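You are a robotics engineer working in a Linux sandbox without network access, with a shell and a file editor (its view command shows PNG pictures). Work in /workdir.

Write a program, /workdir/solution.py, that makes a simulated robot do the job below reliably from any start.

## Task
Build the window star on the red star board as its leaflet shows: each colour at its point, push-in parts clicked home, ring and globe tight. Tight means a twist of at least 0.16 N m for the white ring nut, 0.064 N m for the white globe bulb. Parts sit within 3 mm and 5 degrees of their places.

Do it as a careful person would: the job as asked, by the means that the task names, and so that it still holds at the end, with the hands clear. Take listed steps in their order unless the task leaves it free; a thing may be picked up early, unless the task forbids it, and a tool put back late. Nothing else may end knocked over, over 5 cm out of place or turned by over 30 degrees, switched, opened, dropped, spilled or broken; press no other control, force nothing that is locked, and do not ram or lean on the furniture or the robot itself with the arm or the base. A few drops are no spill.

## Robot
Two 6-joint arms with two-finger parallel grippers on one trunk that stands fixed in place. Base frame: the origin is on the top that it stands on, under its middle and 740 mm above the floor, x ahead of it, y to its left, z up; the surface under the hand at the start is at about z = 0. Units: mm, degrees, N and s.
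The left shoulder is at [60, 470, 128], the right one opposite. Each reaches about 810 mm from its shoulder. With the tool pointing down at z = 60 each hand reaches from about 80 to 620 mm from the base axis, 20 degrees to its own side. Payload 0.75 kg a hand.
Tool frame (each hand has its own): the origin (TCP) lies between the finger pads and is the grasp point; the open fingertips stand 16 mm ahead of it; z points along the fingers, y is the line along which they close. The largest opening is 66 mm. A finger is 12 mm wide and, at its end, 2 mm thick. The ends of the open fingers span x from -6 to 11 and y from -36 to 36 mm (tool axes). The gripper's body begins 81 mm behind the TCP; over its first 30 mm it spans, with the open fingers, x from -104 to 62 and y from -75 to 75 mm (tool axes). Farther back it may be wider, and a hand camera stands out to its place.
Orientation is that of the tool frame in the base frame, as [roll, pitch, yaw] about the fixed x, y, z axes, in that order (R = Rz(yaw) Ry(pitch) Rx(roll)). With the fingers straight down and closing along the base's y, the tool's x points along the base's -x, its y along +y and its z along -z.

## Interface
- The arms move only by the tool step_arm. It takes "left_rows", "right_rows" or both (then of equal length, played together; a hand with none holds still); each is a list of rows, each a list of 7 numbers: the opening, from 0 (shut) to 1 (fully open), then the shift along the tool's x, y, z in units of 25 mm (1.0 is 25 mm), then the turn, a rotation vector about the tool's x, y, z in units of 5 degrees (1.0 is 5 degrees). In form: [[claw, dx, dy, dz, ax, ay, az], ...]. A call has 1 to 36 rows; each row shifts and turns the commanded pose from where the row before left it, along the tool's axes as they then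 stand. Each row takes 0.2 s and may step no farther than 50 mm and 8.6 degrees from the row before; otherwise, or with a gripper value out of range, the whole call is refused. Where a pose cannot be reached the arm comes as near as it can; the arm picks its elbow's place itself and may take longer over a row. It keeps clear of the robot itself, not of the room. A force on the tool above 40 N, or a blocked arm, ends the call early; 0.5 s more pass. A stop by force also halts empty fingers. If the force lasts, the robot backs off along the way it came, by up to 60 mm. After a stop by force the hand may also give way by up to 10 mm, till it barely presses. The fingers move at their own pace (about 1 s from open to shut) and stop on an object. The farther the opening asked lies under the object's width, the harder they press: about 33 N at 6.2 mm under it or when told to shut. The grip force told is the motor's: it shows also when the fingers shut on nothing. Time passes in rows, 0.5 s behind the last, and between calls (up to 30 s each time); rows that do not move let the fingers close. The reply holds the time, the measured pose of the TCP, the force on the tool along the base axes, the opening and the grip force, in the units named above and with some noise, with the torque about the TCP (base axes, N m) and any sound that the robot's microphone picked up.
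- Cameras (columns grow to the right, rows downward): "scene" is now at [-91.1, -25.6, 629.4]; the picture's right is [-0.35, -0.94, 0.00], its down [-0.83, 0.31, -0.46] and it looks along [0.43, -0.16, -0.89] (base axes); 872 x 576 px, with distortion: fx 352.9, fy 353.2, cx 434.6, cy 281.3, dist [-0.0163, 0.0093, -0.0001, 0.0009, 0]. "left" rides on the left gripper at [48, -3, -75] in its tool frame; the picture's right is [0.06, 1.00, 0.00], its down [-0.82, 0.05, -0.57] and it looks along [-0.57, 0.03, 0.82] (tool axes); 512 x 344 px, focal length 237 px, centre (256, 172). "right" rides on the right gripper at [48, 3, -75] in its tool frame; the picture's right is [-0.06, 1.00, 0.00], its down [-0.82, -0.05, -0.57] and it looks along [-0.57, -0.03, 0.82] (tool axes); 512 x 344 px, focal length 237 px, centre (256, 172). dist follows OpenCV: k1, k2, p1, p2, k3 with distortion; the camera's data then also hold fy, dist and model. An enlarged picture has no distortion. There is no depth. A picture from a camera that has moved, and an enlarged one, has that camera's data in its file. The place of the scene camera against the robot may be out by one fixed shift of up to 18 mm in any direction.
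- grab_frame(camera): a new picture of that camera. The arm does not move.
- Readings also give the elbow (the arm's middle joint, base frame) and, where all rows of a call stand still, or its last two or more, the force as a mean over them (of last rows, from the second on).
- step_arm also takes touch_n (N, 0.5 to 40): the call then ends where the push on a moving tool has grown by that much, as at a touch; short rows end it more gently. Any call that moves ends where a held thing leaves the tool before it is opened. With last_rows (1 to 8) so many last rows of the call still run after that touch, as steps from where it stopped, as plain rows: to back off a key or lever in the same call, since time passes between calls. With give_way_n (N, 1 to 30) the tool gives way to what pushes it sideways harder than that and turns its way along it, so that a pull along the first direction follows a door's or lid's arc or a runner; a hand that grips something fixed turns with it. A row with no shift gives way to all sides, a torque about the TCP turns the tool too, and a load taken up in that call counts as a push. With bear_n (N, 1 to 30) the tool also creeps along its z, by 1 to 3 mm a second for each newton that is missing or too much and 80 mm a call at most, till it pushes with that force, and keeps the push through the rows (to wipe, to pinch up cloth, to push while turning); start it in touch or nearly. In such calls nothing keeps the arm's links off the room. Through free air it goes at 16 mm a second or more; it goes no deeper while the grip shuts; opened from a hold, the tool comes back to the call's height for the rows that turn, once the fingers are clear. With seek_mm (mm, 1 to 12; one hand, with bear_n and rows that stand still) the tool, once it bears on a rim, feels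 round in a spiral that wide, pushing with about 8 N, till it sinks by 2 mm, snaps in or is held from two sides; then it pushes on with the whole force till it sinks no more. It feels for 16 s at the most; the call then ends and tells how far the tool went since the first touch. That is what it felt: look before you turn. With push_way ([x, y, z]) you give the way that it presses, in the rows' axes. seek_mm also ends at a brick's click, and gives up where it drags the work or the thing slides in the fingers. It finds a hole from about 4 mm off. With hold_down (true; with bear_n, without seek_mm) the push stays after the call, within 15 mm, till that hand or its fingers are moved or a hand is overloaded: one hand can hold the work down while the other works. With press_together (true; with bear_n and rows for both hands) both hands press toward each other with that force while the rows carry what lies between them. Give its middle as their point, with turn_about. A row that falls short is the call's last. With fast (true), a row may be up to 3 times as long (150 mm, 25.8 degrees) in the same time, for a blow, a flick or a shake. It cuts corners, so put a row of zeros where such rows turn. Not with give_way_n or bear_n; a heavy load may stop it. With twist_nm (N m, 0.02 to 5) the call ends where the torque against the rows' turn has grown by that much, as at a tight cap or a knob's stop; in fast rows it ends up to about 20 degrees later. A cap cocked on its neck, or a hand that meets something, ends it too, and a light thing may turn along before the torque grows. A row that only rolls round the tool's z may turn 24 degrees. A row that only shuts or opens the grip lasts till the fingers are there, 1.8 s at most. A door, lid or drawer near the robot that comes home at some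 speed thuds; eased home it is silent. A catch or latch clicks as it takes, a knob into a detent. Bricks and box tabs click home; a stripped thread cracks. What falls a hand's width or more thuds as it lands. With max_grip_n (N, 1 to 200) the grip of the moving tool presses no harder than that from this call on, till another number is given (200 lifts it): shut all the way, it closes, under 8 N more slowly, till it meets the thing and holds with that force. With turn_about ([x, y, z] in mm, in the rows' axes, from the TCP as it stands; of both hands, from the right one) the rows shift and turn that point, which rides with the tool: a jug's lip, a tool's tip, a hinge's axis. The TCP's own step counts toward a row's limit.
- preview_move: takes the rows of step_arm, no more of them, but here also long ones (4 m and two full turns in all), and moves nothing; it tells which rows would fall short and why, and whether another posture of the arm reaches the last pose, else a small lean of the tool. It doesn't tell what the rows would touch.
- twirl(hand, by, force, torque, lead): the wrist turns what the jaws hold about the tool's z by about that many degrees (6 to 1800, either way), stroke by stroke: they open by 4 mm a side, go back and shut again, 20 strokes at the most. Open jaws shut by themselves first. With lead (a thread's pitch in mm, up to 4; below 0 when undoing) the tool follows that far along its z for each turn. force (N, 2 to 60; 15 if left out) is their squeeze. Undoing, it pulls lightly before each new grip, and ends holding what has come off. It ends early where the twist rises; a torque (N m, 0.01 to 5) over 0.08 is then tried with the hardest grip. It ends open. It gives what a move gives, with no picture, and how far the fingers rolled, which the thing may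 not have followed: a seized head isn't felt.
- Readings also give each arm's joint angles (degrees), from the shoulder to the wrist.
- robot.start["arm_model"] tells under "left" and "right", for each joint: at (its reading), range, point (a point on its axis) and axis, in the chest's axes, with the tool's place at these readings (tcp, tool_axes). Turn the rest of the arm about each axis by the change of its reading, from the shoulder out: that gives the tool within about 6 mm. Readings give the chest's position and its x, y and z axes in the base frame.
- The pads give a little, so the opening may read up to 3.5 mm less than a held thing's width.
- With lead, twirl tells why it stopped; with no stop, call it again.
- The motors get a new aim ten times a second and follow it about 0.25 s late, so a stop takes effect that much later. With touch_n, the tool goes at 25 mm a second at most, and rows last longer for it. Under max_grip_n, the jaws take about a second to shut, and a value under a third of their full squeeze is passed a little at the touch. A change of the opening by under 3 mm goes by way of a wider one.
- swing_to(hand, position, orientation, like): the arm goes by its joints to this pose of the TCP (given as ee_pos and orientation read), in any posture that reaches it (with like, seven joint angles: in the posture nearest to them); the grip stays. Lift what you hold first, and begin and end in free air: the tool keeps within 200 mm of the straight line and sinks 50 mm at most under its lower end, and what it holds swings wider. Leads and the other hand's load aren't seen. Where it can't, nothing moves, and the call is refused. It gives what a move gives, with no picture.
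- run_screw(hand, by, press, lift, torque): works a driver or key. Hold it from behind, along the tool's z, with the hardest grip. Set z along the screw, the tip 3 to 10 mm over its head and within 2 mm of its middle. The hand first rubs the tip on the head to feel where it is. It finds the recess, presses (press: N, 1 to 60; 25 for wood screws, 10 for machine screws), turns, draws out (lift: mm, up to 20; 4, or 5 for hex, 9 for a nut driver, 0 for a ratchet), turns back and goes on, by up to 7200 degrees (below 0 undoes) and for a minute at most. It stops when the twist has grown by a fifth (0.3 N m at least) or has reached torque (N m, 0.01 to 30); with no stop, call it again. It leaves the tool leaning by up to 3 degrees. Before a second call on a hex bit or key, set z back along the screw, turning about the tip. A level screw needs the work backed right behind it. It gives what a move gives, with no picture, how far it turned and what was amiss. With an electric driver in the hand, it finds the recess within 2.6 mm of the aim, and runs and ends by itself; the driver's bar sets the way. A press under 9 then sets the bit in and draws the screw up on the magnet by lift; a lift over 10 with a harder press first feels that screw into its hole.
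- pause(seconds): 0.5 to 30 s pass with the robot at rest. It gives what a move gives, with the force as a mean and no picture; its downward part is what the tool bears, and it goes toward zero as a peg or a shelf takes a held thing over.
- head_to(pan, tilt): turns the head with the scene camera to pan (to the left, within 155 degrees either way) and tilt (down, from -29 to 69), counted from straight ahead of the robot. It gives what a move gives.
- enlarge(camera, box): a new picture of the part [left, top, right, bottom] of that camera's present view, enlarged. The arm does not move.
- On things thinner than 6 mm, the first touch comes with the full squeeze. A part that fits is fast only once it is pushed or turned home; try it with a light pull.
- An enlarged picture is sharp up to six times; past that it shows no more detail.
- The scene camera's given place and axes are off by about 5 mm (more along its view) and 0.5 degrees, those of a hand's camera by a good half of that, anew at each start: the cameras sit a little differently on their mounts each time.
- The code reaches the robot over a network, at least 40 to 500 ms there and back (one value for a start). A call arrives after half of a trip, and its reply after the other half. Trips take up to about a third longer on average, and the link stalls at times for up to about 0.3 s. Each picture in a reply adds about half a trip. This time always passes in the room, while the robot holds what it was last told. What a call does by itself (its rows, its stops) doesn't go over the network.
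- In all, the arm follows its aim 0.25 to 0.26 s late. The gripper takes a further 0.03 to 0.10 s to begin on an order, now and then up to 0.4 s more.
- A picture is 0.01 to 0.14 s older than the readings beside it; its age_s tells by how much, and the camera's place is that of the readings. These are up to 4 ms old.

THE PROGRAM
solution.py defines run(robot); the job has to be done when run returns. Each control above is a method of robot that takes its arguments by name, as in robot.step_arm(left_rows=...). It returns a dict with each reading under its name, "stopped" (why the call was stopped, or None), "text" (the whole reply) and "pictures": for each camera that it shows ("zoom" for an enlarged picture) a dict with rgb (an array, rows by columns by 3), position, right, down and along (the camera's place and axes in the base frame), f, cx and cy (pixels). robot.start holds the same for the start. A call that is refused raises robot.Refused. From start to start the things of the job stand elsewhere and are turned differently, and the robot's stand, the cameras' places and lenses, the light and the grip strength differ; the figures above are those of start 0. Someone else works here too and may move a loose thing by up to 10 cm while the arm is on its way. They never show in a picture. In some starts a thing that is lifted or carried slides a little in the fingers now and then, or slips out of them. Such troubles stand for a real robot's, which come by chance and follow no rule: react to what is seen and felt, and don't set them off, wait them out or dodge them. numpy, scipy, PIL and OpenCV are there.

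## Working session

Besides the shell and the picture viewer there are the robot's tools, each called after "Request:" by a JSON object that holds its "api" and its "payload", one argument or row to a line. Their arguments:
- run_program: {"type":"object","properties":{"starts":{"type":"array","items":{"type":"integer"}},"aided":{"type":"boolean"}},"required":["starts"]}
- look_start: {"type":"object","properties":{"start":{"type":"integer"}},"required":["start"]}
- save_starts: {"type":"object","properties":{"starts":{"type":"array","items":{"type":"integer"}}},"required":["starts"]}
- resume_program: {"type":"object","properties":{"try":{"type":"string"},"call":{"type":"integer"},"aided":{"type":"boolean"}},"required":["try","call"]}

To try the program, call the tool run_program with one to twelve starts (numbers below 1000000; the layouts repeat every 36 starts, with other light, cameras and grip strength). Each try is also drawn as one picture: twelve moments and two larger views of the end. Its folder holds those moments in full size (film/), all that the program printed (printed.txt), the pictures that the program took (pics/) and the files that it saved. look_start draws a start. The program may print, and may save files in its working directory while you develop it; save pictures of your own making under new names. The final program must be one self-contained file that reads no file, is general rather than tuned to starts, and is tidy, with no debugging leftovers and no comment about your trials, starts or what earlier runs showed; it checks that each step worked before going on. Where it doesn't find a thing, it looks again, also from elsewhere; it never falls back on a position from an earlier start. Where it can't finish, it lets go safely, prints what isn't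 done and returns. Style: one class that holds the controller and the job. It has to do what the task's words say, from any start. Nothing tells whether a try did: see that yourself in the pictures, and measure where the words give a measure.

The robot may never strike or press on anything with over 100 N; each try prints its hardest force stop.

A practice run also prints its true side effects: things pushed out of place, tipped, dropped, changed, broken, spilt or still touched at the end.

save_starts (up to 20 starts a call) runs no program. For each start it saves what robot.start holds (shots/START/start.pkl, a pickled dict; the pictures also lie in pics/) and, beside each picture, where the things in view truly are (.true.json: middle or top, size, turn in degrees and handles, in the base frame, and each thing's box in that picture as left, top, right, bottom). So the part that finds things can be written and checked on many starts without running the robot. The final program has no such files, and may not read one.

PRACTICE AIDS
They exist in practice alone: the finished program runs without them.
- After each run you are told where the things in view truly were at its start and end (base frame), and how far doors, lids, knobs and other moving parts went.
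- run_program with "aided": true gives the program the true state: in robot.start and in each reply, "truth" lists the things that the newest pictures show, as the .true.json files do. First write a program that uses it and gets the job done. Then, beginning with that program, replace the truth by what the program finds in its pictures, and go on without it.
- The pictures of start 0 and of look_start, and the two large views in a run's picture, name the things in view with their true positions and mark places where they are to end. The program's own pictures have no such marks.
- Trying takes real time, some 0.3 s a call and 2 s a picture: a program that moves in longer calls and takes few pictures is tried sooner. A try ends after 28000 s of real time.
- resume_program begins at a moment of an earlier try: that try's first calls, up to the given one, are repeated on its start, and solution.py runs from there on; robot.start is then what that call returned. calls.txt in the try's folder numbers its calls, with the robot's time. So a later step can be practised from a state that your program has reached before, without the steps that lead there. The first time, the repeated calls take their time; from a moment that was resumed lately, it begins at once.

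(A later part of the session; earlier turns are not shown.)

```bash
cd /workdir && cat src/h_job.py
```

```text
    # ------------------------------------------------------------ taking and placing

    def close_view(self, hand, kind, centre, margin):
        """A hand's picture that a part fills."""
        shape = SHAPES[kind]
        if kind == "star":
            return self.hand_view(hand)
        return self.hand_view(hand, centre, max(shape["high"], shape["radius"]) + margin)

    def look_at(self, hand, part):
        """Measures a part from close by; returns (merit, pose)."""
        kind = part["kind"]
        view = self.close_view(hand, kind, part["pose"][:3, 3], 20)
        score, pose = max((refit(view, kind, pose) for pose in (part["pose"], *part["others"])),
                          key=lambda found: found[0])
        D.note('look', kind, step_between(part["pose"], pose), score, D.err(kind, pose)); D.dump('look_' + kind, view, pose=pose, prior=part["pose"])  #dev
        return score, pose

    def reach_round(self, hand, tool, run_in):
        """Lowers the open fingers to a pose, or onto the bench just above it, and shuts them lightly.

        Returns how far off they are.
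        """
        def miss():
            return carry(tool, hold["pinch"]) - carry(self.tool(hand), hold["pinch"])

        hold = self.arms[hand]["hold"]
        self.move(hand, shifted(tool, Z * (run_in + 7)))
        self.lower(hand, tool, hold["pinch"], 1.0, 1, run_in)
        for _ in range(3):
            if -miss()[2] > 9:
                raise RuntimeError("the fingers do not get down to the part")
            if not -2.2 < -miss()[2] < 0.9 and self.load(hand) < 4:
                self.move(hand, shifted(self.tool(hand), miss()), rest=1)
                D.note('  last', miss(), self.load(hand))  #dev
        if self.load(hand) > 2:
            self.ease(hand)
        self.grip(hand, 0, 8)
        return miss()

    def grasp(self, hand, part, tool):
        """Takes hold of a part from the hover over it."""
        arm, hold = self.arms[hand], self.arms[hand]["hold"]
        tight = min(clearance(self.room(part), shifted(tool, Z * 9), finger_boxes(hold["opening"]))) < 5
        run_in = 19 if tight else 7
        if np.linalg.norm(step_between(self.tool(hand), hover_over(tool))[:2]) > 5:
            self.move(hand, hover_over(tool))
        if abs(self.reach_round(hand, tool, run_in) @ unit(np.cross(tool[:3, 1], Z))) > min(2 + hold["width"] / 10, 4):
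            D.note('  REGRASP', step_between(tool, self.tool(hand)))  #dev
            self.grip(hand, hold["opening"])
            self.reach_round(hand, shifted(tool, Z * 0.8), run_in)
        for _ in range(2):
            if self.width(hand) > hold["width"] + 5:
                self.grip(hand, hold["opening"])
                self.move(hand, shifted(self.tool(hand), Z * 3), rest=1)
                self.grip(hand, 0, 8)
        held = inverse(self.tool(hand)) @ part["pose"]
        arm["held"] = shifted(held, -Y * carry(inverse(self.tool(hand)) @ tool, hold["pinch"])[1])
        self.grip(hand, 0)
        D.note('grip', self.width(hand), step_between(inverse(tool) @ part["pose"], arm["held"]), D.err(part["kind"], part["pose"]))  #dev
        if not 0.6 * hold["width"] < self.width(hand) < hold["width"] + 6:
            raise RuntimeError("the fingers did not close on the part")

    def take(self, plan):
        """Picks a part up; returns False instead if it lies so that another grip is called for."""
        hand, part, grip = plan["hand"], plan["part"], plan["grip"]
        arm, planned = self.arms[hand], part["pose"]
        arm.update(hold=plan["hold"], opening=plan["hold"]["opening"])
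        self.failed.append(planned @ grip)
        self.travel(hand, hover_over(planned @ grip))
        score, pose = self.look_at(hand, part)
        if score < 0.5:
            raise RuntimeError("the part is not where it was")
        part.update(pose=pose, others=[], merit=1.0)
        as_planned = not differ(part["kind"], planned, pose)
        if as_planned:
            self.grasp(hand, part, pose @ grip)
            arm["part"] = part
            self.move(hand, shifted(self.tool(hand), Z * 40))
        self.failed.pop()
        return as_planned

    def measure_held(self, hand, view):
        """Finds how the part sits in the fingers, where it may have slid or turned."""
        arm = self.arms[hand]
        kind = arm["part"]["kind"]
        inside = dict(view, pose=true_mount(arm), cover=view["cover"] * (kind == "star"))
        found = fit_held(inside, kind, arm["held"])
        D.note('held', step_between(arm["held"], found["pose"]), found["share"], D.err(kind, self.tool(hand) @ found["pose"])); D.dump('held_' + kind, inside, pose=found["pose"], prior=arm["held"])  #dev
        if found["share"] < 0.2:
            raise RuntimeError("the part cannot be made out in the fingers")
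        arm["held"] = found["pose"]

    def sight_place(self, hand, place, put):
        """Measures the held part and its place with the same camera; returns how far the place seems shifted."""
        arm, kind = self.arms[hand], place["kind"]
        hover = shifted(put, Z * (place["entry"] + 22))
        if place["socket"] is None:
            self.travel(hand, hover)
            view, seat, board = self.hand_view(hand), place["poses"][0][:3, 3], None
            if kind != "star":
                cover_up(view, SHAPES[kind], self.tool(hand) @ arm["held"], 4)
                board = self.sight_board(hand, view)
                view = self.close_view(hand, kind, (self.tool(hand) @ arm["held"])[:3, 3], 12)
            self.measure_held(hand, view)
            return np.zeros(3) if board is None else carry(board, seat) - carry(self.board, seat)
        shape, centre = place["socket"][0], carry(self.board, place["socket"][1])
        self.travel(hand, plan_peek(self.room(arm["part"]), arm, hover, centre + shape["edges"][0]))
        view = self.close_view(hand, kind, 0.75 * (self.tool(hand) @ arm["held"])[:3, 3] + 0.25 * centre, 17)
        self.measure_held(hand, view)
        cover_up(view, SHAPES[kind], self.tool(hand) @ arm["held"])
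        doubt, spreads = [2, 2, 0.5, 0.5, 0.5, 0.1], [1, 0.6, 0.4, 0.25, 0.2]
        found = max((fit([view], shape, pose_of(centre + shift), doubt, spreads, pose_of(centre))
                     for shift in (0 * X, *(2 * heading(angle) for angle in range(0, 360, 60)))),
                    key=lambda found: found["count"])
        D.note('mouth', found["pose"][:3, 3] - centre, found["share"], found["count"]); D.dump('mouth_' + kind, view, pose=found["pose"], shape=shape)  #dev
        return found["pose"][:3, 3] - centre if found["count"] > 25 else np.zeros(3)

    def press(self, hand, goal, tip, entry, force):
        """Slides the held part down until it clicks or withstands a force; returns its height above the goal.

        Where the part resists, the joints are aimed so that the push goes straight down. On the rim of
        its place it is pushed more lightly and rocked a little.
        """
        def height():
            return (carry(self.tool(hand), tip) - carry(goal, tip))[2]

        arm, push, rocking, clicks = self.arms[hand], 0.0, 0.0, self.heard["snap"]
        for count in range(50):
            before = height()
            stride = 5 if 8 < before < entry - 5 else 2.5
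            joints = joints_for(arm, shifted(goal, rocking * heading(110 * count) + Z * (before - stride)))
            self.follow(hand, [joints + give(arm, joints) * push], 48, free=False)
            load, on_rim, rocking = self.load(hand), height() > np.clip(entry - 3, 5.5, 11), 0.0
            D.note('  push', push, carry(self.tool(hand), tip) - carry(goal, tip), load, D.near(arm["part"]["kind"], goal @ arm["held"]) if arm["part"] else '')  #dev
            if self.heard["snap"] > clicks or height() < -9:
                break
            moving = before - height() > 0.8
            if load < 1.5 and (height() > entry or not moving):
                self.learn_slack(hand, joints + give(arm, joints) * push)
                push = 0.0
            elif moving:
                push = min(push, max(load - 1, 0))
            elif load > (min(1.5 * force, 11) if on_rim else force):
                break
            else:
                push, rocking = push + (2 if push < 6 else 4), 1.2 * on_rim
        return height()

    def let_go(self, hand):
        """Opens the fingers as far as there is room, and lifts them clear."""
        arm = self.arms[hand]
        self.ease(hand)
        if arm["part"]:
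            arm["part"]["pose"], arm["part"] = self.tool(hand) @ arm["held"], None
        self.grip(hand, arm["opening"] or max(arm["hold"]["opening"], self.width(hand) + 8))
        if self.width(hand) < arm["opening"] - 3:
            D.note('  WEDGED', self.width(hand), arm["opening"])  #dev
            self.grip(hand, self.width(hand) - 3)
        self.move(hand, hover_over(self.tool(hand)))

    def insert(self, hand, place, put):
        """Sets the held part on its place, pushes it home, lets go and looks whether it stays."""
        arm, kind, entry = self.arms[hand], place["kind"], place["entry"]
        part, planned = arm["part"], arm["held"]
        for attempt in range(6):
            groping = math.sqrt(max(attempt - 1, 0)) * heading(137 * (attempt + len(self.failed)))
            shift = self.sight_place(hand, place, put) + groping
            seats = [shifted(self.board @ pose, shift) for pose in place["poses"]]
            if differ(kind, planned, arm["held"]):
                put, planned = plan_put(self.room(part), arm, seats, entry + 22)[1], arm["held"]
                if put is None:
                    break
                continue
            seat = seated(kind, put @ arm["held"], seats)
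            goal, clicks = seat @ inverse(arm["held"]), self.heard["snap"]
            tip = carry(arm["held"], Z * (0 if kind == "fuse" else SHAPES[kind]["low"]))
            self.lower(hand, shifted(goal, Z * (entry + 2)), tip, 0.6)
            height = self.press(hand, goal, tip, entry, place["force"])
            D.note('PRESSED', kind, attempt, height, self.heard["snap"] - clicks)  #dev
            clicked = self.heard["snap"] > clicks
            if clicked or height < 5:
                part.update(placed=True, place=place, turned=0.0)
                self.let_go(hand)
                part["pose"] = seat
                if not clicked and self.look_at(hand, part)[0] < 0.3:
                    part["placed"] = False
                    raise RuntimeError("the part did not stay on its place")
                return
            self.ease(hand)
            self.move(hand, shifted(self.tool(hand), Z * (entry + 15 - height)))
        self.failed += [put] * (put is not None)
        raise RuntimeError("the part does not go home")

    def set_down(self, hand, put, goal):
        """Puts the held part down on the bench."""
        arm, kind = self.arms[hand], self.arms[hand]["part"]["kind"]
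        self.travel(hand, shifted(put, Z * 25))
        tool = seated(kind, put @ arm["held"], [goal]) @ inverse(arm["held"])
        self.lower(hand, shifted(tool, Z * 4), PINCH, 2.0, 1)
        self.press(hand, tool, PINCH, 2, 2.5)
        self.let_go(hand)

    def put_aside(self, hand):
        arm = self.arms[hand]
        room = self.room(arm["part"])
        _, put, goal = plan_put(room, arm, [pose for pose, _ in stopovers(room, arm["part"]["kind"])], 25)
        if put is None:
            put = pose_of(stopovers(room, "nut")[0][0][:3, 3], DOWN)
            lowest = min(carry(put @ arm["held"], SHAPES[arm["part"]["kind"]]["hull"])[:, 2].min(), put[2, 3] - 16)
            put = shifted(put, Z * (put[2, 3] - 6 - lowest))
            goal = put @ arm["held"]
        self.set_down(hand, put, goal)

    def clicks_owed(self):
        """How many of the parts that clicked home have been heard to pop loose again."""
        pushed_in = sum(part["placed"] and part["place"]["force"] == FIRM for part in self.parts)
        return pushed_in - self.heard["snap"] + self.heard["pop"]

    def press_again(self, places):
        """Pushes on the parts at these places for as long as a click is owed."""
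        for part in filter(None, map(self.part_on, places)):
            plan = self.plan_move(part, part["pose"], [part["pose"]], 25) if self.clicks_owed() > 0 else NO_PLAN
            if plan is not NO_PLAN:
                hand, tool = plan["hand"], part["pose"] @ plan["grip"]
                D.note('AGAIN', part["kind"], self.clicks_owed())  #dev
                self.use(hand)
                self.arms[hand].update(hold=plan["hold"], opening=plan["hold"]["opening"])
                self.travel(hand, hover_over(tool))
                self.grasp(hand, part, tool)
                self.press(hand, self.tool(hand), PINCH, 0, FIRM)
                self.let_go(hand)

    # ------------------------------------------------------------ screwing

    def tighten(self, hand, twist):
        """Turns on bit by bit until the part withstands twice a twist or the fingers slip; tells if it is tight."""
        twists = []
        self.grip(hand, 0)
        while len(twists) < 28 and sum(twists[-3:]) < 3 * 2 * twist:
            self.roll(hand, 1.3, 10, rest=3)
            twists.append(self.reading[f"{hand}_moment"][2] - WRIST_DRAG)
        D.note('  tighten', np.array(twists))  #dev
        return len(twists) < 28 or np.mean(twists[-6:]) > 1.2 * twist

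    def screw(self, hand, part):
        """Turns a part down its thread, stroke by stroke, until it is tight."""
        arm, hold, place = self.arms[hand], HOLDS[part["kind"]], part["place"]
        self.use(hand)
        for _ in range(9):
            sunk = min(part["turned"] / 360 * PITCH, place["thread"])
            position = part["pose"][:3, 3] + Z * (hold["height"] + hold["pinch"][2] - sunk)
            joints = joints_for(arm, pose_of(position, DOWN))
            tool = tool_at(arm, np.r_[joints[:5], -167 * arm["side"]])
            arm.update(hold=hold, opening=hold["opening"])
            if np.abs(step_between(self.tool(hand), tool)).max() > 12:
                self.travel(hand, shifted(tool, Z * 30))
            miss = step_between(self.tool(hand), tool)
            if np.linalg.norm(miss[:2]) > 1.4 or abs(miss[2]) > 2.5:
                self.lower(hand, tool, hold["pinch"], 0.7, 2)
            self.ease(hand)
            self.grip(hand, 0, 15)
            if self.width(hand) < 0.8 * hold["width"]:
                part["placed"] = False
                raise RuntimeError("the part has come off its thread")
            joints = self.joints(hand)
            self.follow(hand, [joints + give(arm, joints) * LIGHT], 15, free=False)
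            stopped = self.roll(hand, 304, 10, twist_nm=0.11)
            part["turned"] += (self.joints(hand)[5] - joints[5]) * arm["side"]
            D.note('stroke', stopped, part["turned"], self.width(hand), step_between(tool, self.tool(hand))[:3], D.near(part["kind"], part["pose"]))  #dev
            tight = stopped and self.tighten(hand, place["twist"])
            if tight and part["turned"] / 360 * PITCH > 0.6 * place["thread"]:
                part.update(tight=True, pose=shifted(part["pose"], -Z * place["thread"]))
                self.grip(hand, hold["opening"])
                self.move(hand, hover_over(self.tool(hand)))
                return
            if tight:
                self.roll(hand, (joints[5] - self.joints(hand)[5]) * arm["side"] - 8, 10)
                part["turned"] = 0.0
            self.ease(hand)
            self.grip(hand, hold["opening"])
            self.roll(hand, (joints[5] - self.joints(hand)[5]) * arm["side"], 23)
        part["placed"] = False
        raise RuntimeError("the thread does not take")

    # ------------------------------------------------------------ the order of work

    def plan_move(self, part, pose, goals, lift, hold=None):
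        """The best way for either hand to take a part from a pose to one of these goals."""
        room, hold, best = self.room(part), hold or HOLDS[part["kind"]], NO_PLAN
        for hand, bias in (("right", 0), ("left", 2)):
            if best["cost"] > 6:
                plan = plan_transfer(room, self.arms[hand], part["kind"], hold, pose, goals, lift)
                best = min(best, dict(plan, cost=plan["cost"] + bias, hand=hand, part=part, rest=None), key=cost_of)
        return best

    def plan_stopover(self, part, onward):
        """The best way to put a part down elsewhere; onward gives the cost of going on from there."""
        kind, best = part["kind"], NO_PLAN
        holds = [(HOLDS[kind], 4), *((hold, 7) for hold in SPARE_HOLDS.get(kind, ()))]
        for (hold, toll), (pose, rest) in itertools.product(holds, stopovers(self.room(part), kind)):
            plan = self.plan_move(part, part["pose"], [pose], 25, hold) if toll < best["cost"] else NO_PLAN
            if plan["cost"] + toll < best["cost"]:
                best = min(best, dict(plan, cost=plan["cost"] + toll + onward(rest), rest=rest), key=cost_of)
        return best

    def choose(self, place):
        """The best next move towards filling a place: straight there, by a stopover, or by moving a neighbour."""
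        def distance(other):
            return min(np.linalg.norm(other["pose"][:3, 3] - part["pose"][:3, 3]) for part in parts)

        def straight(part, pose):
            return self.plan_move(part, pose, goals, place["entry"] + 22)

        def trusted(plan):
            if plan is NO_PLAN:
                return math.inf
            return plan["cost"] + 20 * max(0.85 - plan["part"]["merit"], 0) + 2 * self.doubts(plan["part"])

        goals, best = [self.board @ pose for pose in place["poses"]], NO_PLAN
        parts = sorted(self.loose(place["kind"]),
                       key=lambda part: np.linalg.norm(part["pose"][:3, 3] - goals[0][:3, 3]))
        for part in parts:
            if trusted(best) > 3:
                best = min(best, straight(part, part["pose"]), key=trusted)
        for part in parts:
            if best["cost"] > 14:
                best = min(best, self.plan_stopover(part, lambda rest: straight(part, rest)["cost"]), key=trusted)
        for other in sorted(self.parts, key=distance):
            if best is NO_PLAN and not other["placed"] and 0 < distance(other) < 80:
                best = self.plan_stopover(other, lambda rest: 0)
        if best is NO_PLAN:
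            self.failed += [pose_of(part["pose"][:3, 3]) for part in parts]
            raise RuntimeError("no hand can get at the part")
        return best

    def advance(self, place):
        """Makes one move towards filling a place."""
        kind = place["kind"]
        if not self.loose(kind):
            raise RuntimeError("the part is nowhere to be seen")
        plan = self.choose(place)
        hand, part = plan["hand"], plan["part"]
        self.last_seen = part["pose"][:3, 3]
        D.note('PLAN', part["kind"], hand, plan["cost"], part["pose"][:3, 3], 'tilts', *[round(angle_between(a[:3, 2], -Z)) for a in (-part["pose"], part["pose"] @ plan["grip"], plan["put"])], 'open', plan["hold"]["opening"], 'rest', None if plan["rest"] is None else plan["rest"][:3, 3], 'merit', part["merit"], len(part["others"]))  #dev
        self.use(hand)
        if not self.take(plan):
            return
        if plan["rest"] is not None:
            self.set_down(hand, plan["put"], plan["goal"])
            part["pose"] = plan["rest"]
            return
        clicks = self.heard["snap"]
        self.insert(hand, place, plan["put"])
        if place["force"] == FIRM:
            self.press_again([place, place])
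            if self.heard["snap"] == clicks:
                part["placed"] = False
                raise RuntimeError("the part does not click")

    def free_hands(self):
        """Puts down what is still held, opens the fingers and lifts them clear."""
        for hand, arm in self.arms.items():
            for _ in range(3):
                try:
                    if arm["part"] and not arm["part"]["placed"] and self.width(hand) > 0.25 * arm["hold"]["width"]:
                        self.move(hand, shifted(self.tool(hand), Z * 20))
                        self.put_aside(hand)
                    elif arm["part"]:
                        arm["part"], self.last_seen = None, self.tool(hand)[:3, 3]
                    if self.tool(hand)[2, 3] < 150 and arm["hold"]:
                        self.let_go(hand)
                    break
                except TROUBLES as trouble:
                    print(f"While freeing the {hand} hand: {trouble}.")

    def part_on(self, place):
        return next((part for part in self.parts if part["placed"] and part["place"] is place), None)

    def done(self, place):
        part = self.part_on(place)
        return part is not None and (place["twist"] is None or part.get("tight", False))

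    def fill(self, place):
        """Works on a place until it is done; after any trouble it looks the bench over and goes on."""
        troubled = False
        for _ in range(16):
            try:
                if troubled and self.part_on(place) is None:
                    self.search(place["kind"], self.last_seen)
                troubled = False
                if self.part_on(place) is None:
                    self.advance(place)
                elif not self.done(place):
                    self.screw("right", self.part_on(place))
                for layer in LAYERS:
                    if place is layer[-1] and self.done(place):
                        self.press_again(layer[::-1])
            except TROUBLES as trouble:
                print(f"{NAMES[place['kind']]}: {trouble}.")
                D.note('TROUBLE', place["kind"], trouble, '' if type(trouble) is RuntimeError else 'CRASH ' + traceback.format_exc())  #dev
                troubled = True
                self.free_hands()
            if self.done(place):
                D.state(self, f'DONE {place["kind"]} {D.near(place["kind"], self.part_on(place)["pose"])}')  #dev
                return
        raise RuntimeError(f"gave up on the {NAMES[place['kind']]}")

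    def build(self):
        try:
            for hand in self.arms:
                self.park(hand)
            self.find_board()
            self.survey()
            for place in STEPS:
                if self.done(place): continue  #dev
                self.fill(place)
        except TROUBLES as trouble:
            print(f"Stopped: {trouble}.")
        self.free_hands()
        for hand in self.arms:
            try:
                self.park(hand)
            except TROUBLES as trouble:
                print(f"The {hand} hand could not be parked: {trouble}.")
        missing = Counter(NAMES[place["kind"]] for place in STEPS if not self.done(place))
        missing += Counter({"part that popped loose": self.clicks_owed()})
        if missing:
            print("Not done: " + ", ".join(f"{count} {name}" for name, count in missing.items()) + ".")
        else:
            print("The star is built.")
        D.note('END', dict(missing), dict(self.heard))  #dev


def run(robot):
    StarBuilder(robot).build()
```

```bash
cd /workdir && cat src/d_fit.py src/f_plan.py
```

```text
# ---------------------------------------------------------------- pictures


def picture_pose(picture):
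    axes = np.array([picture["right"], picture["down"], picture["along"]], float).T
    left, _, right = np.linalg.svd(axes)
    return pose_of(picture["position"], left @ right)


def make_view(picture, pose, balance=np.ones(3)):
    """A picture with its camera's pose; `cover` marks the pixels that are left out of fits."""
    return {
        "rgb": picture["rgb"].astype(np.float32) * np.asarray(balance, np.float32),
        "pose": pose,
        "f": picture["f"],
        "centre": np.array([picture["cx"], picture["cy"]]) - 0.5,
        "maps": {},
        "cover": np.zeros(picture["rgb"].shape[:2], np.uint8),
    }


def project(view, points):
    seen = (np.asarray(points, float) - view["pose"][:3, 3]) @ view["pose"][:3, :3]
    return seen[..., :2] / np.maximum(seen[..., 2:], 1.0) * view["f"] + view["centre"]


def rays_of(view, pixels):
    flat = (np.asarray(pixels, float) - view["centre"]) / view["f"]
    return unit(np.concatenate([flat, np.ones_like(flat[..., :1])], axis=-1) @ view["pose"][:3, :3].T)


def on_level(view, pixels, height):
    rays, eye = rays_of(view, pixels), view["pose"][:3, 3]
    return eye + rays * (height - eye[2]) / np.minimum(rays[..., 2:], -1e-3)


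def middle_of(view):
    return on_level(view, np.array(view["cover"].shape[::-1]) / 2, 15)


def scale_at(view, points):
    """Pixels to the mm."""
    return view["f"] / np.maximum((points - view["pose"][:3, 3]) @ view["pose"][:3, 2], 30)


def shrunk(view, factor):
    """The view at a lower resolution."""
    rgb = cv2.resize(view["rgb"], None, fx=factor, fy=factor, interpolation=cv2.INTER_AREA)
    cover = cv2.resize(view["cover"], rgb.shape[1::-1], interpolation=cv2.INTER_NEAREST)
    return dict(view, rgb=rgb, cover=cover, maps={}, f=view["f"] * factor, centre=(view["centre"] + 0.5) * factor - 0.5)


def cut(view, centre, radius, scale):
    """A square of the view round a point, at so many pixels to the mm."""
    half = math.ceil(radius * scale_at(view, centre))
    corner = np.round(project(view, centre)) - half
    shift, size = np.c_[np.eye(2), -corner], (2 * half, 2 * half)
    rgb = cv2.warpAffine(view["rgb"], shift, size, flags=cv2.INTER_NEAREST, borderMode=cv2.BORDER_REPLICATE)
    cover = cv2.warpAffine(view["cover"], shift, size, borderValue=255)
    return shrunk(dict(view, rgb=rgb, cover=cover, centre=view["centre"] - corner), scale / scale_at(view, centre))


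def in_picture(view, pixels, margin=3):
    rows, columns = view["rgb"].shape[:2]
    return (pixels >= margin).all(axis=-1) & (pixels <= [columns - 1 - margin, rows - 1 - margin]).all(axis=-1)


def sample(image, pixels):
    """The image's values at a row or a grid of pixels."""
    grid = np.asarray(pixels, np.float32)
    values = cv2.remap(image, grid if grid.ndim == 3 else grid[None], None, cv2.INTER_LINEAR,
                       borderMode=cv2.BORDER_REPLICATE)
    return values if grid.ndim == 3 else values[0]


def across_edges(view, points, tangents, normals):
    """The directions in the picture that cross these edges outwards."""
    pixels = project(view, points)
    across = unit(project(view, points + 0.1 * tangents) - pixels)[:, ::-1] * [-1, 1]
    across[((project(view, points + 0.1 * normals) - pixels) * across).sum(axis=1) < 0] *= -1
    return across


def find_edges(view, shape, pose, spread, by_colour):
    """Searches across the shape's outline for edges, about three spreads (mm) to either side."""
    eye = view["pose"][:3, 3]
    points, tangents, normals, colours = outline(shape, carry(inverse(pose), eye))
    points, tangents, normals = carry(pose, points), tangents @ pose[:3, :3].T, normals @ pose[:3, :3].T
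    keep = in_picture(view, project(view, points)) & ((points - eye) @ view["pose"][:3, 2] > 20)
    if keep.any():
        keep &= sample(view["cover"], project(view, points)) == 0
    if keep.sum() < 3:
        return None
    points, tangents, normals, colours = points[keep], tangents[keep], normals[keep], colours[keep]
    pixels = project(view, points)
    across = across_edges(view, points, tangents, normals)
    along = across[:, ::-1] * [1, -1]

    seen = (points - eye) @ view["pose"][:3, :3]
    scale = view["f"] / seen[:, 2]
    gain = np.c_[across, -(across * seen[:, :2]).sum(axis=1) / seen[:, 2]] @ view["pose"][:3, :3].T * scale[:, None]
    jacobian = np.c_[gain, np.radians(np.cross(points - pose[:3, 3], gain))]

    width = max(spread * np.median(scale), 1.0)
    offsets = np.linspace(-1, 1, 41) * (3 * width + 4)
    pitch = offsets[1] - offsets[0]
    grid = pixels[:, None] + across[:, None] * offsets[None, :, None]
    blur = max(0.8 / pitch, 0.8)
    strip = sum(sample(view["rgb"], grid + along[:, None] * shift) for shift in (-1.2, 0, 1.2)) / 3
    slope = gaussian_filter1d(strip, blur, axis=1, order=1) * blur
    strength = np.linalg.norm(slope, axis=2) / (12 + 0.15 * strip.mean(axis=(1, 2)))[:, None]
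    for colour in set(colours) - {"inner", "any"}:
        chosen = colours == colour
        shade = sample(colour_map(view, colour), grid[chosen])
        if by_colour or colour == "glass":
            strength[chosen] = -5 * blur * gaussian_filter1d(shade, blur, axis=1, order=1)
        else:
            drop = -2.5 * 3 * blur * gaussian_filter1d(shade, 3 * blur, axis=1, order=1)
            strength[chosen] *= np.clip(0.3 + 2 * drop, 0.3, 1)
    strength = np.maximum(strength - 0.06, 0) * in_picture(view, grid, 1)
    strength *= cv2.dilate(sample(view["cover"], grid), np.ones((1, 5))) == 0

    before, peak, after = strength[:, :-2], strength[:, 1:-1], strength[:, 2:]
    is_peak = (peak > before) & (peak >= after)
    places = offsets[1:-1] + pitch * 0.5 * (before - after) / np.minimum(before - 2 * peak + after, -1e-6) * is_peak
    power = peak ** 2 * is_peak
    quality = power / (power + 0.02 + 0.25 * power.max(axis=1, keepdims=True))
    return {"jacobian": jacobian, "places": places, "quality": quality, "width": width, "colours": colours,
            "pixels": pixels, "across": across, "scale": scale, "total": len(keep)}


def fit(views, shape, pose, doubt, spreads, prior=None):
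    """Moves a shape until its outline lies on the edges in the views.

    doubt holds the standard deviations of the prior pose (shift, turn), spreads the falling
    search widths in mm. The result holds the pose, its information matrix, and the share and
    number of outline points that found an edge.
    """
    prior = pose if prior is None else prior
    stiffness = np.diag(np.asarray(doubt, float) ** -2) if np.ndim(doubt) == 1 else doubt
    for stage, spread in enumerate(spreads):
        found = [find_edges(view, shape, pose, spread, stage < len(spreads) - 2) for view in views]
        found = [edges for edges in found if edges is not None]
        if not found:
            return {"pose": pose, "information": np.zeros((6, 6)), "share": 0.0, "count": 0.0}
        step = np.zeros(6)
        for narrowing in (1.0, 0.8, 0.6, 0.5):
            information, pull, matched = np.zeros((6, 6)), -stiffness @ step_between(prior, pose), []
            for edges in found:
                jacobian, width = edges["jacobian"], max(edges["width"] * narrowing, 0.7)
                misses = edges["places"] - (jacobian @ step)[:, None]
                weights = edges["quality"] / (1 + 0.5 * (misses / width) ** 2) ** 2
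                best = np.arange(len(weights)), weights.argmax(axis=1)
                weight = weights[best] / width ** 2
                information += jacobian.T @ (jacobian * weight[:, None])
                pull += jacobian.T @ (weight * edges["places"][best])
                matched.append(np.minimum(weights[best] / 0.6, 1))
            step = np.linalg.solve(information + stiffness, pull)
        pose = moved(pose, step)
    matched = np.concatenate(matched)
    return {"pose": pose, "information": information, "share": matched.mean(), "count": matched.sum(),
            "matched": matched, "edges": found[0]}


def fit_widely(view, shape, pose, doubt, reach):
    """The best fit of a large flat shape that may lie up to `reach` beside a pose."""
    best = {"count": -1}
    for distance in range(0, reach + 1, 15):
        for angle in np.linspace(0, 360, max(distance * 2 // 5, 1), False):
            found = fit([view], shape, shifted(pose, distance * heading(angle)), doubt, [8, 5, 3, 2, 1, 0.6, 0.6])
            best = max(best, found, key=lambda found: found["count"])
            if best["share"] > 0.85:
                return best
    return best


def weight_of(found, floor):
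    """How much a fit counts: its information, but no surer than the standard deviations in floor."""
    covariance = 4 * np.linalg.inv(found["information"] + 1e-6 * np.eye(6)) + np.diag(np.square(floor))
    return np.linalg.inv(covariance)


def blobs(mask, smallest):
    """The pixels of each patch of a mask, the largest first."""
    count, labels, stats, _ = cv2.connectedComponentsWithStats(mask.astype(np.uint8))
    patches = []
    for label in sorted(range(1, count), key=lambda label: -stats[label, cv2.CC_STAT_AREA]):
        left, top, width, height, area = stats[label]
        if area >= smallest:
            patches.append(np.argwhere(labels[top:top + height, left:left + width] == label)[:, ::-1] + [left, top])
    return patches


def finger_corners(opening):
    """The outline of each finger as the hand's camera sees it, in the tool's frame."""
    corners = np.array([(-32.5, 8.7, -70), (-1.2, 0, 15.8), (8.6, 0, 15.8), (8.6, 2, 15.8), (15.9, 18.2, -21),
                        (15.9, 120, -21), (-32.5, 120, -70)])
    return [(corners + Y * opening / 2) * [1, side, 1] for side in (1, -1)]


def finger_drawing(opening):
    return drawing([(start + (end - start) * share, unit(end - start), X + Y, "any")
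                    for corners in finger_corners(opening)
                    for start, end in (corners[[1, 0]], corners[[1, 2]], corners[[3, 4]])
                    for share in np.linspace(0.15, 0.7, 10)])


def finger_cover(view, tool, opening):
    cover = np.zeros(view["rgb"].shape[:2], np.uint8)
    for corners in finger_corners(opening):
        pixels = np.round(project(view, carry(tool, corners))).astype(np.int32)
        cv2.fillPoly(cover, [pixels], 255)
        cv2.polylines(cover, [pixels], True, 255, round(view["f"] / 35))
    return cover


def cover_up(view, shape, pose, margin=0.0):
    """Leaves out of later fits all that a thing hides."""
    points = outline(shape, carry(inverse(pose), view["pose"][:3, 3]))[0]
    hull = cv2.convexHull(np.round(project(view, carry(pose, points))).astype(np.int32))
    if (pose[:3, 3] - view["pose"][:3, 3]) @ view["pose"][:3, 2] > 30:
        cv2.fillPoly(view["cover"], [hull], 255)
        cv2.polylines(view["cover"], [hull], True, 255, 1 + round(2 * margin * scale_at(view, pose[:3, 3])))


def spreads_for(kind):
    """The search widths for fitting a part from close by; fluted rims are matched loosely."""
    return [3, 2, 1.2, 0.8, 0.8] if kind in ("nut", "cup") else [3, 2, 1, 0.5, 0.35]


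# ---------------------------------------------------------------- keeping clear

# Boxes (x, y, z ranges) round the gripper's half with y > 0: rail, camera stalk, motor, housing, wrist.
BODY = np.array([((-28, 21), (0, 75), (-97, -68)), ((20, 63), (0, 13), (-98, -73)), ((-47, 12), (0, 22), (-135, -85)),
                 ((-127, -45), (0, 25), (-140, -96)), ((-42, 42), (0, 42), (-225, -130))], float)
# The bench in the board's frame: bulb rack, globe stand, fuse rest, basket; where the leaflets and the wall begin.
BLOCKS = np.array([((109, 131), (-411, -155), (0, RACK_TOP)), ((22, 52), (-411, -375), (0, RACK_TOP)),
                   ((-104, -90), (164, 171), (0, 21)), ((-104, -90), (191, 198), (0, 21)),
                   ((-150, 200), (445, 800), (0, 150))])
LEAFLET_FOOT, LEAFLET_END, LEAFLET_LEAN, WALL = 172.0, -480.0, 30.0, -562.0
NO_PLAN = {"cost": math.inf}


def balls_of(kind, pose):
    balls = SHAPES[kind]["balls"]
    return np.c_[carry(pose, balls[:, :3]), balls[:, 3]]


def finger_boxes(opening):
    depths = (0, 3, 7, 12, 18, 26, 38, 86)
    return np.array([((max(-1.2 - 0.37 * far, -31), 8.6 + 0.24 * far),
                      (opening / 2 + 0.1 * near, opening / 2 + min(2 + 0.44 * far, 28)), (16 - far, 16 - near))
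                     for near, far in zip(depths, depths[1:])])


def box_gaps(boxes, points):
    """The distance from each point to the nearest box; below zero inside one."""
    beyond = np.maximum(boxes[:, None, :, 0] - points, points - boxes[:, None, :, 1])
    return (np.linalg.norm(np.maximum(beyond, 0), axis=2) + np.minimum(beyond.max(axis=2), 0)).min(axis=0)


def box_points(boxes):
    """The corners of these boxes and of their mirror images."""
    corners = np.concatenate([boxes[:, (0, 1, 2), ends] for ends in itertools.product((0, 1), repeat=3)])
    return np.r_[corners, corners * [1, -1, 1]]


def beyond_star(points):
    """How far points in the board's frame lie outside its outline."""
    angle = np.radians(np.abs(wrapped(np.degrees(np.arctan2(points[..., 1], points[..., 0])), 72)))
    radius = np.hypot(points[..., 0], points[..., 1])
    return np.maximum(0.438 * (radius * np.cos(angle) - 125) + 0.899 * radius * np.sin(angle), radius - 125)


def beyond_mat(points):
    low, high = np.min(MAT, axis=0), np.max(MAT, axis=0)
    return np.maximum(low - points[..., :2], points[..., :2] - high).max(axis=-1)


def floor_gaps(room, points, margin=0.0):
    """The distance of points from the table, the mat and the deck (the board, later the gold star).

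    The mat and the deck count as wider by the margin.
    """
    points = carry(inverse(room["bench"]), points)
    height = points[:, 2]
    return np.min([height, np.maximum(beyond_mat(points) - margin, height - MAT_TOP),
                   np.maximum(beyond_star(points) - margin, height - room["deck"])], axis=0)


def furniture_gaps(room, points):
    """The distance of points from the blocks, the leaflets, the wall and the robot's posts."""
    local = carry(inverse(room["bench"]), points)
    facing = turn(Y * LEAFLET_LEAN) @ -X
    gaps = [box_gaps(BLOCKS, local), local[:, 1] - WALL,
            np.maximum((local - X * LEAFLET_FOOT) @ facing, LEAFLET_END - local[:, 1])]
    for x, y, radius, height in room["posts"]:
        gaps.append(np.maximum(np.hypot(points[:, 0] - x, points[:, 1] - y) - radius, points[:, 2] - height))
    return np.min(gaps, axis=0)


def clearance(room, tool, boxes):
    """The room that these boxes of the gripper have: to the floor, and to everything else.

    The fingertips have to pass a step in the floor, while their flanks may brush it.
    """
    corners = box_points(boxes)
    points, margin = carry(tool, corners), np.interp(corners[:, 2], (9, 16), (-1, 2.5))
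    balls = carry(inverse(tool), room["balls"][:, :3])
    balls[:, 1] = np.abs(balls[:, 1])
    near = ((balls > boxes[:, :, 0].min(axis=0) - 30) & (balls < boxes[:, :, 1].max(axis=0) + 30)).all(axis=1)
    to_balls = (box_gaps(boxes, balls[near]) - room["balls"][near, 3]).min(initial=25)
    return floor_gaps(room, points, margin).min(), min(furniture_gaps(room, points).min(), to_balls)


def load_clearance(room, balls):
    """The room that a carried thing has."""
    points, others = balls[:, :3], room["balls"]
    others = others[((others[:, :3] > points.min(axis=0) - 35) & (others[:, :3] < points.max(axis=0) + 35)).all(axis=1)]
    gaps = (np.linalg.norm(points[:, None] - others[:, :3], axis=2) - others[:, 3]).min(axis=1, initial=30)
    return (np.min([gaps, floor_gaps(room, points), furniture_gaps(room, points)], axis=0) - balls[:, 3]).min()


def arm_gap(arm, joints):
    """The room that the upper arm has to the wall, and the hand to the zone that the robot keeps round the arm's foot.

    A hand that leans straight away from the foot may come nearer than others.
    """
    tool = shifted(forward(arm, joints), -arm["shoulder"] * [1, 1, 0])
    _, askew, outward = unit(tool[:3, 3] * [1, 1, 0]) @ tool[:3, :3]
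    leaning = math.hypot(*tool[:2, 3]) - 113 - 0.55 * tool[2, 3] - 48 * abs(askew) - 100 * max(0.4 + outward, 0)
    anyhow = np.linalg.norm(carry(tool, (-8, 0, -50)) + (15, 7 * arm["side"], 0)) - 202
    corner = arm["shoulder"][1] + arm["errors"][10] + 300 * arm["side"] * np.sin(np.radians(joints[:2])).prod()
    return min(corner - arm["wall"] - 65, max(leaning, anyhow))


def strain(arm, tool):
    """How awkward a pose of the tool is; infinite where the arm cannot hold it."""
    joints = joints_for(arm, tool)
    if joints is None:
        return math.inf
    spare = np.minimum(joints - arm["range"][:, 0], arm["range"][:, 1] - joints).min()
    bend, gap = joints[2] - arm["crook"], arm_gap(arm, joints)
    if spare < 5 or bend < 20 or joints[4] < 14 or gap < 0:
        return math.inf
    return (2 * ramp(spare, 15, 5) + 6 * ramp(bend, 60, 20) ** 2 + 3 * ramp(joints[4], 40, 14) ** 2
            + 10 * ramp(gap, 22, 0) ** 2 + abs(joints[3]) / 60 + abs(joints[5]) / 200)


def hover_over(tool):
    return shifted(tool, 25 * Z - 20 * tool[:3, 2])


def pose_cost(room, arm, tools, opening):
    """How awkward and how tight a row of tool poses is; infinite if one of them will not do."""
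    cost = max(strain(arm, tool) for tool in (*tools[:2], tools[-1]))
    gaps = np.full(3, math.inf)
    for tool in tools if cost < math.inf else ():
        gaps = np.minimum(gaps, [min(clearance(room, tool, BODY)), *clearance(room, tool, finger_boxes(opening))])
        if (gaps < [5, -2.5, 0]).any():
            return math.inf
    body, floor, aside = gaps
    return cost + 10 * ramp(body, 22, 5) ** 2 + 10 * ramp(floor, -0.3, -2.5) + 13 * ramp(aside, 9, 0) ** 2


def raised(arm, joints, height):
    """A posture with the tool lifted to a height, and drawn in or out as far as that takes."""
    tool = tool_at(arm, joints)
    inward = unit((arm["shoulder"] - tool[:3, 3]) * [1, 1, 0])
    for distance in sorted(range(-120, 200, 15), key=abs):
        lifted = shifted(tool, Z * max(height - tool[2, 3], 0) + inward * distance)
        if strain(arm, lifted) < max(strain(arm, tool), 8) and joints_for(arm, lifted)[2] > min(joints[2], 50) - 1:
            return joints_for(arm, lifted)
    return joints


def route(room, arm, start, goal, opening, load):
    """The postures by which the arm gets clear from one to another; load holds balls in the tool's frame."""
    def gap(joints):
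        tool = tool_at(arm, joints)
        gaps = [arm_gap(arm, joints), *clearance(room, tool, BODY), *clearance(room, tool, finger_boxes(opening))]
        if load is not None:
            gaps.append(load_clearance(room, np.c_[carry(tool, load[:, :3]), load[:, 3]]))
        return min(gaps)

    def shortfall(stops):
        worst = 0.0
        for first, second in zip(stops, stops[1:]):
            count = math.ceil((np.abs(second - first) * [1, 1, 1, 0.5, 0.5, 0.3]).max() / 2.5) + 1
            for joints in np.linspace(first, second, count + 1)[1:]:
                wanted = min(22, *(own - 1 + 1.5 * np.abs(joints - end).max() for end, own in ends))
                worst = max(worst, wanted - gap(joints))
        return worst

    ends, best = [(start, gap(start)), (goal, gap(goal))], None
    for height, tucked in ((0, False), (115, False), (170, False), (230, False), (170, True), (0, True)):
        stops = [start, raised(arm, start, height), raised(arm, goal, height), goal]
        if tucked:
            stops[2:2] = [np.array([max(end[0], 12), -15, 100, 0, 95, end[5]]) for end in (start, goal)]
        lacking = shortfall(stops)
        if best is None or lacking < best[0] - 1:
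            best = lacking, stops[1:]
        if lacking <= 0:
            break
    return best[1]


def grip_choices(grips, poses):
    """The tool poses, none too slanted, that hold a part in these poses, as (cost, spin, tool, pose)."""
    choices = []
    for spin, grip in grips:
        for pose in poses:
            tool = pose @ grip
            if tool[2, 2] < -0.45 and abs(tool[2, 1]) < 0.3:
                choices.append(((angle_between(tool[:3, 2], -Z) / 25) ** 2 + 10 * abs(tool[2, 1]), spin, tool, pose))
    return choices


def best_choice(room, arm, choices, opening, lift):
    """The cheapest of these grips that the arm can take, hover over and lift by `lift`."""
    best = (math.inf, None, None)
    strained = [(cost + strain(arm, tool), cost, tool, pose) for cost, _, tool, pose in choices]
    for bound, cost, tool, pose in sorted(strained, key=lambda choice: choice[0]):
        if bound >= best[0] - 0.1:
            break
        lifted = [shifted(tool, Z * up) for up in (7, 16, lift)]
        cost += pose_cost(room, arm, [tool, hover_over(tool), *lifted], opening)
        cost += 3 * sum(np.abs(step_between(tool, failed)).max() < 14 for failed in room["failed"])
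        if cost < best[0]:
            best = cost, tool, pose
    return best


def plan_transfer(room, arm, kind, hold, pose, goals, lift):
    """The best way to take a part to one of its goal poses without a change of grip."""
    options, best = [], NO_PLAN
    for tilt, grips in hold["grips"].items():
        takes = grip_choices(grips, [pose])
        sets = grip_choices(grips, goals) if takes else []
        blind = hold["blind"][1] * (abs(tilt - CAMERA_TILT) < hold["blind"][0])
        for spin in range(0, 72, 12) if kind == "star" else [None]:
            pair = [[choice for choice in choices if spin in (None, choice[1] % 72)] for choices in (takes, sets)]
            if all(pair):
                options.append((blind + sum(min(choice[0] for choice in choices) for choices in pair), blind, *pair))
    for opening, narrow in ((hold["opening"], 0), (hold["opening"] - 7, 4)):
        for bound, blind, takes, sets in sorted(options, key=lambda option: option[0]):
            if bound + narrow >= best["cost"]:
                break
            take_cost, take, _ = best_choice(room, arm, takes, opening, 40)
            if narrow + blind + take_cost < best["cost"]:
                set_cost, put, goal = best_choice(room, arm, sets, opening, lift)
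                best = min(best, {"cost": narrow + blind + take_cost + set_cost, "grip": inverse(pose) @ take,
                                  "put": put, "goal": goal, "hold": dict(hold, opening=opening)}, key=cost_of)
    return best


def cost_of(plan):
    return plan["cost"]


def plan_put(room, arm, goals, lift):
    """The best way to set the held part on one of its goal poses, as (cost, tool, pose)."""
    kind = arm["part"]["kind"]
    grips = [(spin, pose_of(0 * X, turn(Z * spin)) @ inverse(arm["held"]))
             for spin in range(0, 360, 72 if kind == "star" else 12)]
    return best_choice(room, arm, grip_choices(grips, goals), arm["hold"]["opening"], lift)


def plan_look(room, arm, point, distance):
    """A pose of the tool whose camera looks steeply down on a point; None if there is none."""
    choices = []
    for yaw, tilt in itertools.product(range(0, 360, 30), (-30, -15, 0, 20)):
        rotation = turn(Z * yaw) @ turn(Y * -tilt) @ DOWN
        camera = pose_of(0 * X, rotation) @ arm["mount"]
        tool = pose_of(point - distance * camera[:3, 2] - camera[:3, 3], rotation)
        line = point - np.arange(35, distance, 10)[:, None] * camera[:3, 2]
        hidden = load_clearance(room, np.c_[line, np.full(len(line), 10)]) < 0
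        choices.append(((angle_between(camera[:3, 2], -Z) / 35) ** 2 + 4 * hidden, yaw, tool, None))
    return best_choice(room, arm, choices, FULL_OPENING, 0)[1]


def plan_peek(room, arm, hover, points):
    """A pose near hover from which the camera sees these points past the fingers and the held part."""
    view = make_view(arm["picture"], true_mount(arm))
    view["cover"] = finger_cover(view, np.eye(4), arm["hold"]["width"])
    cover_up(view, SHAPES[arm["part"]["kind"]], arm["held"], 1.5)
    choices = []
    for distance, angle in itertools.product(range(0, 36, 5), range(0, 360, 30)):
        tool = shifted(hover, distance * heading(angle))
        hidden = sample(view["cover"], project(view, carry(inverse(tool), points))) > 0
        choices.append((30 * hidden.mean() + distance / 2.5, angle, tool, None))
    tool = best_choice(room, arm, choices, arm["hold"]["width"], 0)[1]
    return hover if tool is None else tool


def stopovers(room, kind):
    """Where and how a part can be put down for a new grip, as (pose when let go, pose at rest)."""
    def crowding(spot):
        gap = np.linalg.norm(room["balls"][:, :2] - spot[:2], axis=1).min() - SHAPES[kind]["radius"]
        return -min(gap, 55)

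    def lying(spot, yaw, tilt):
        rotation = turn(Z * yaw) @ turn(Y * tilt)
        return pose_of(spot - Z * (SHAPES[kind]["hull"] @ rotation[2]).min(), rotation)

    return [(lying(spot, yaw, let_go), lying(spot, yaw, at_rest))
            for spot in sorted(carry(room["bench"], SPOTS), key=crowding)[:1 if kind == "star" else 2]
            for let_go, at_rest in SETTLES[kind].items() for yaw in (range(0, 360, 45) if let_go else [0])]


def seated(kind, pose, seats):
    """The pose in a seat that takes the least turning from this one."""
    seat = max(seats, key=lambda seat: seat[:3, 2] @ pose[:3, 2])
    rotation = lean(pose[:3, 2], seat[:3, 2]) @ pose[:3, :3]
    if kind == "star":
        rotation = turn(Z * wrapped(bearing(seat[:3, 0]) - bearing(rotation[:, 0]), 72)) @ rotation
    return pose_of(seat[:3, 3], rotation)
```

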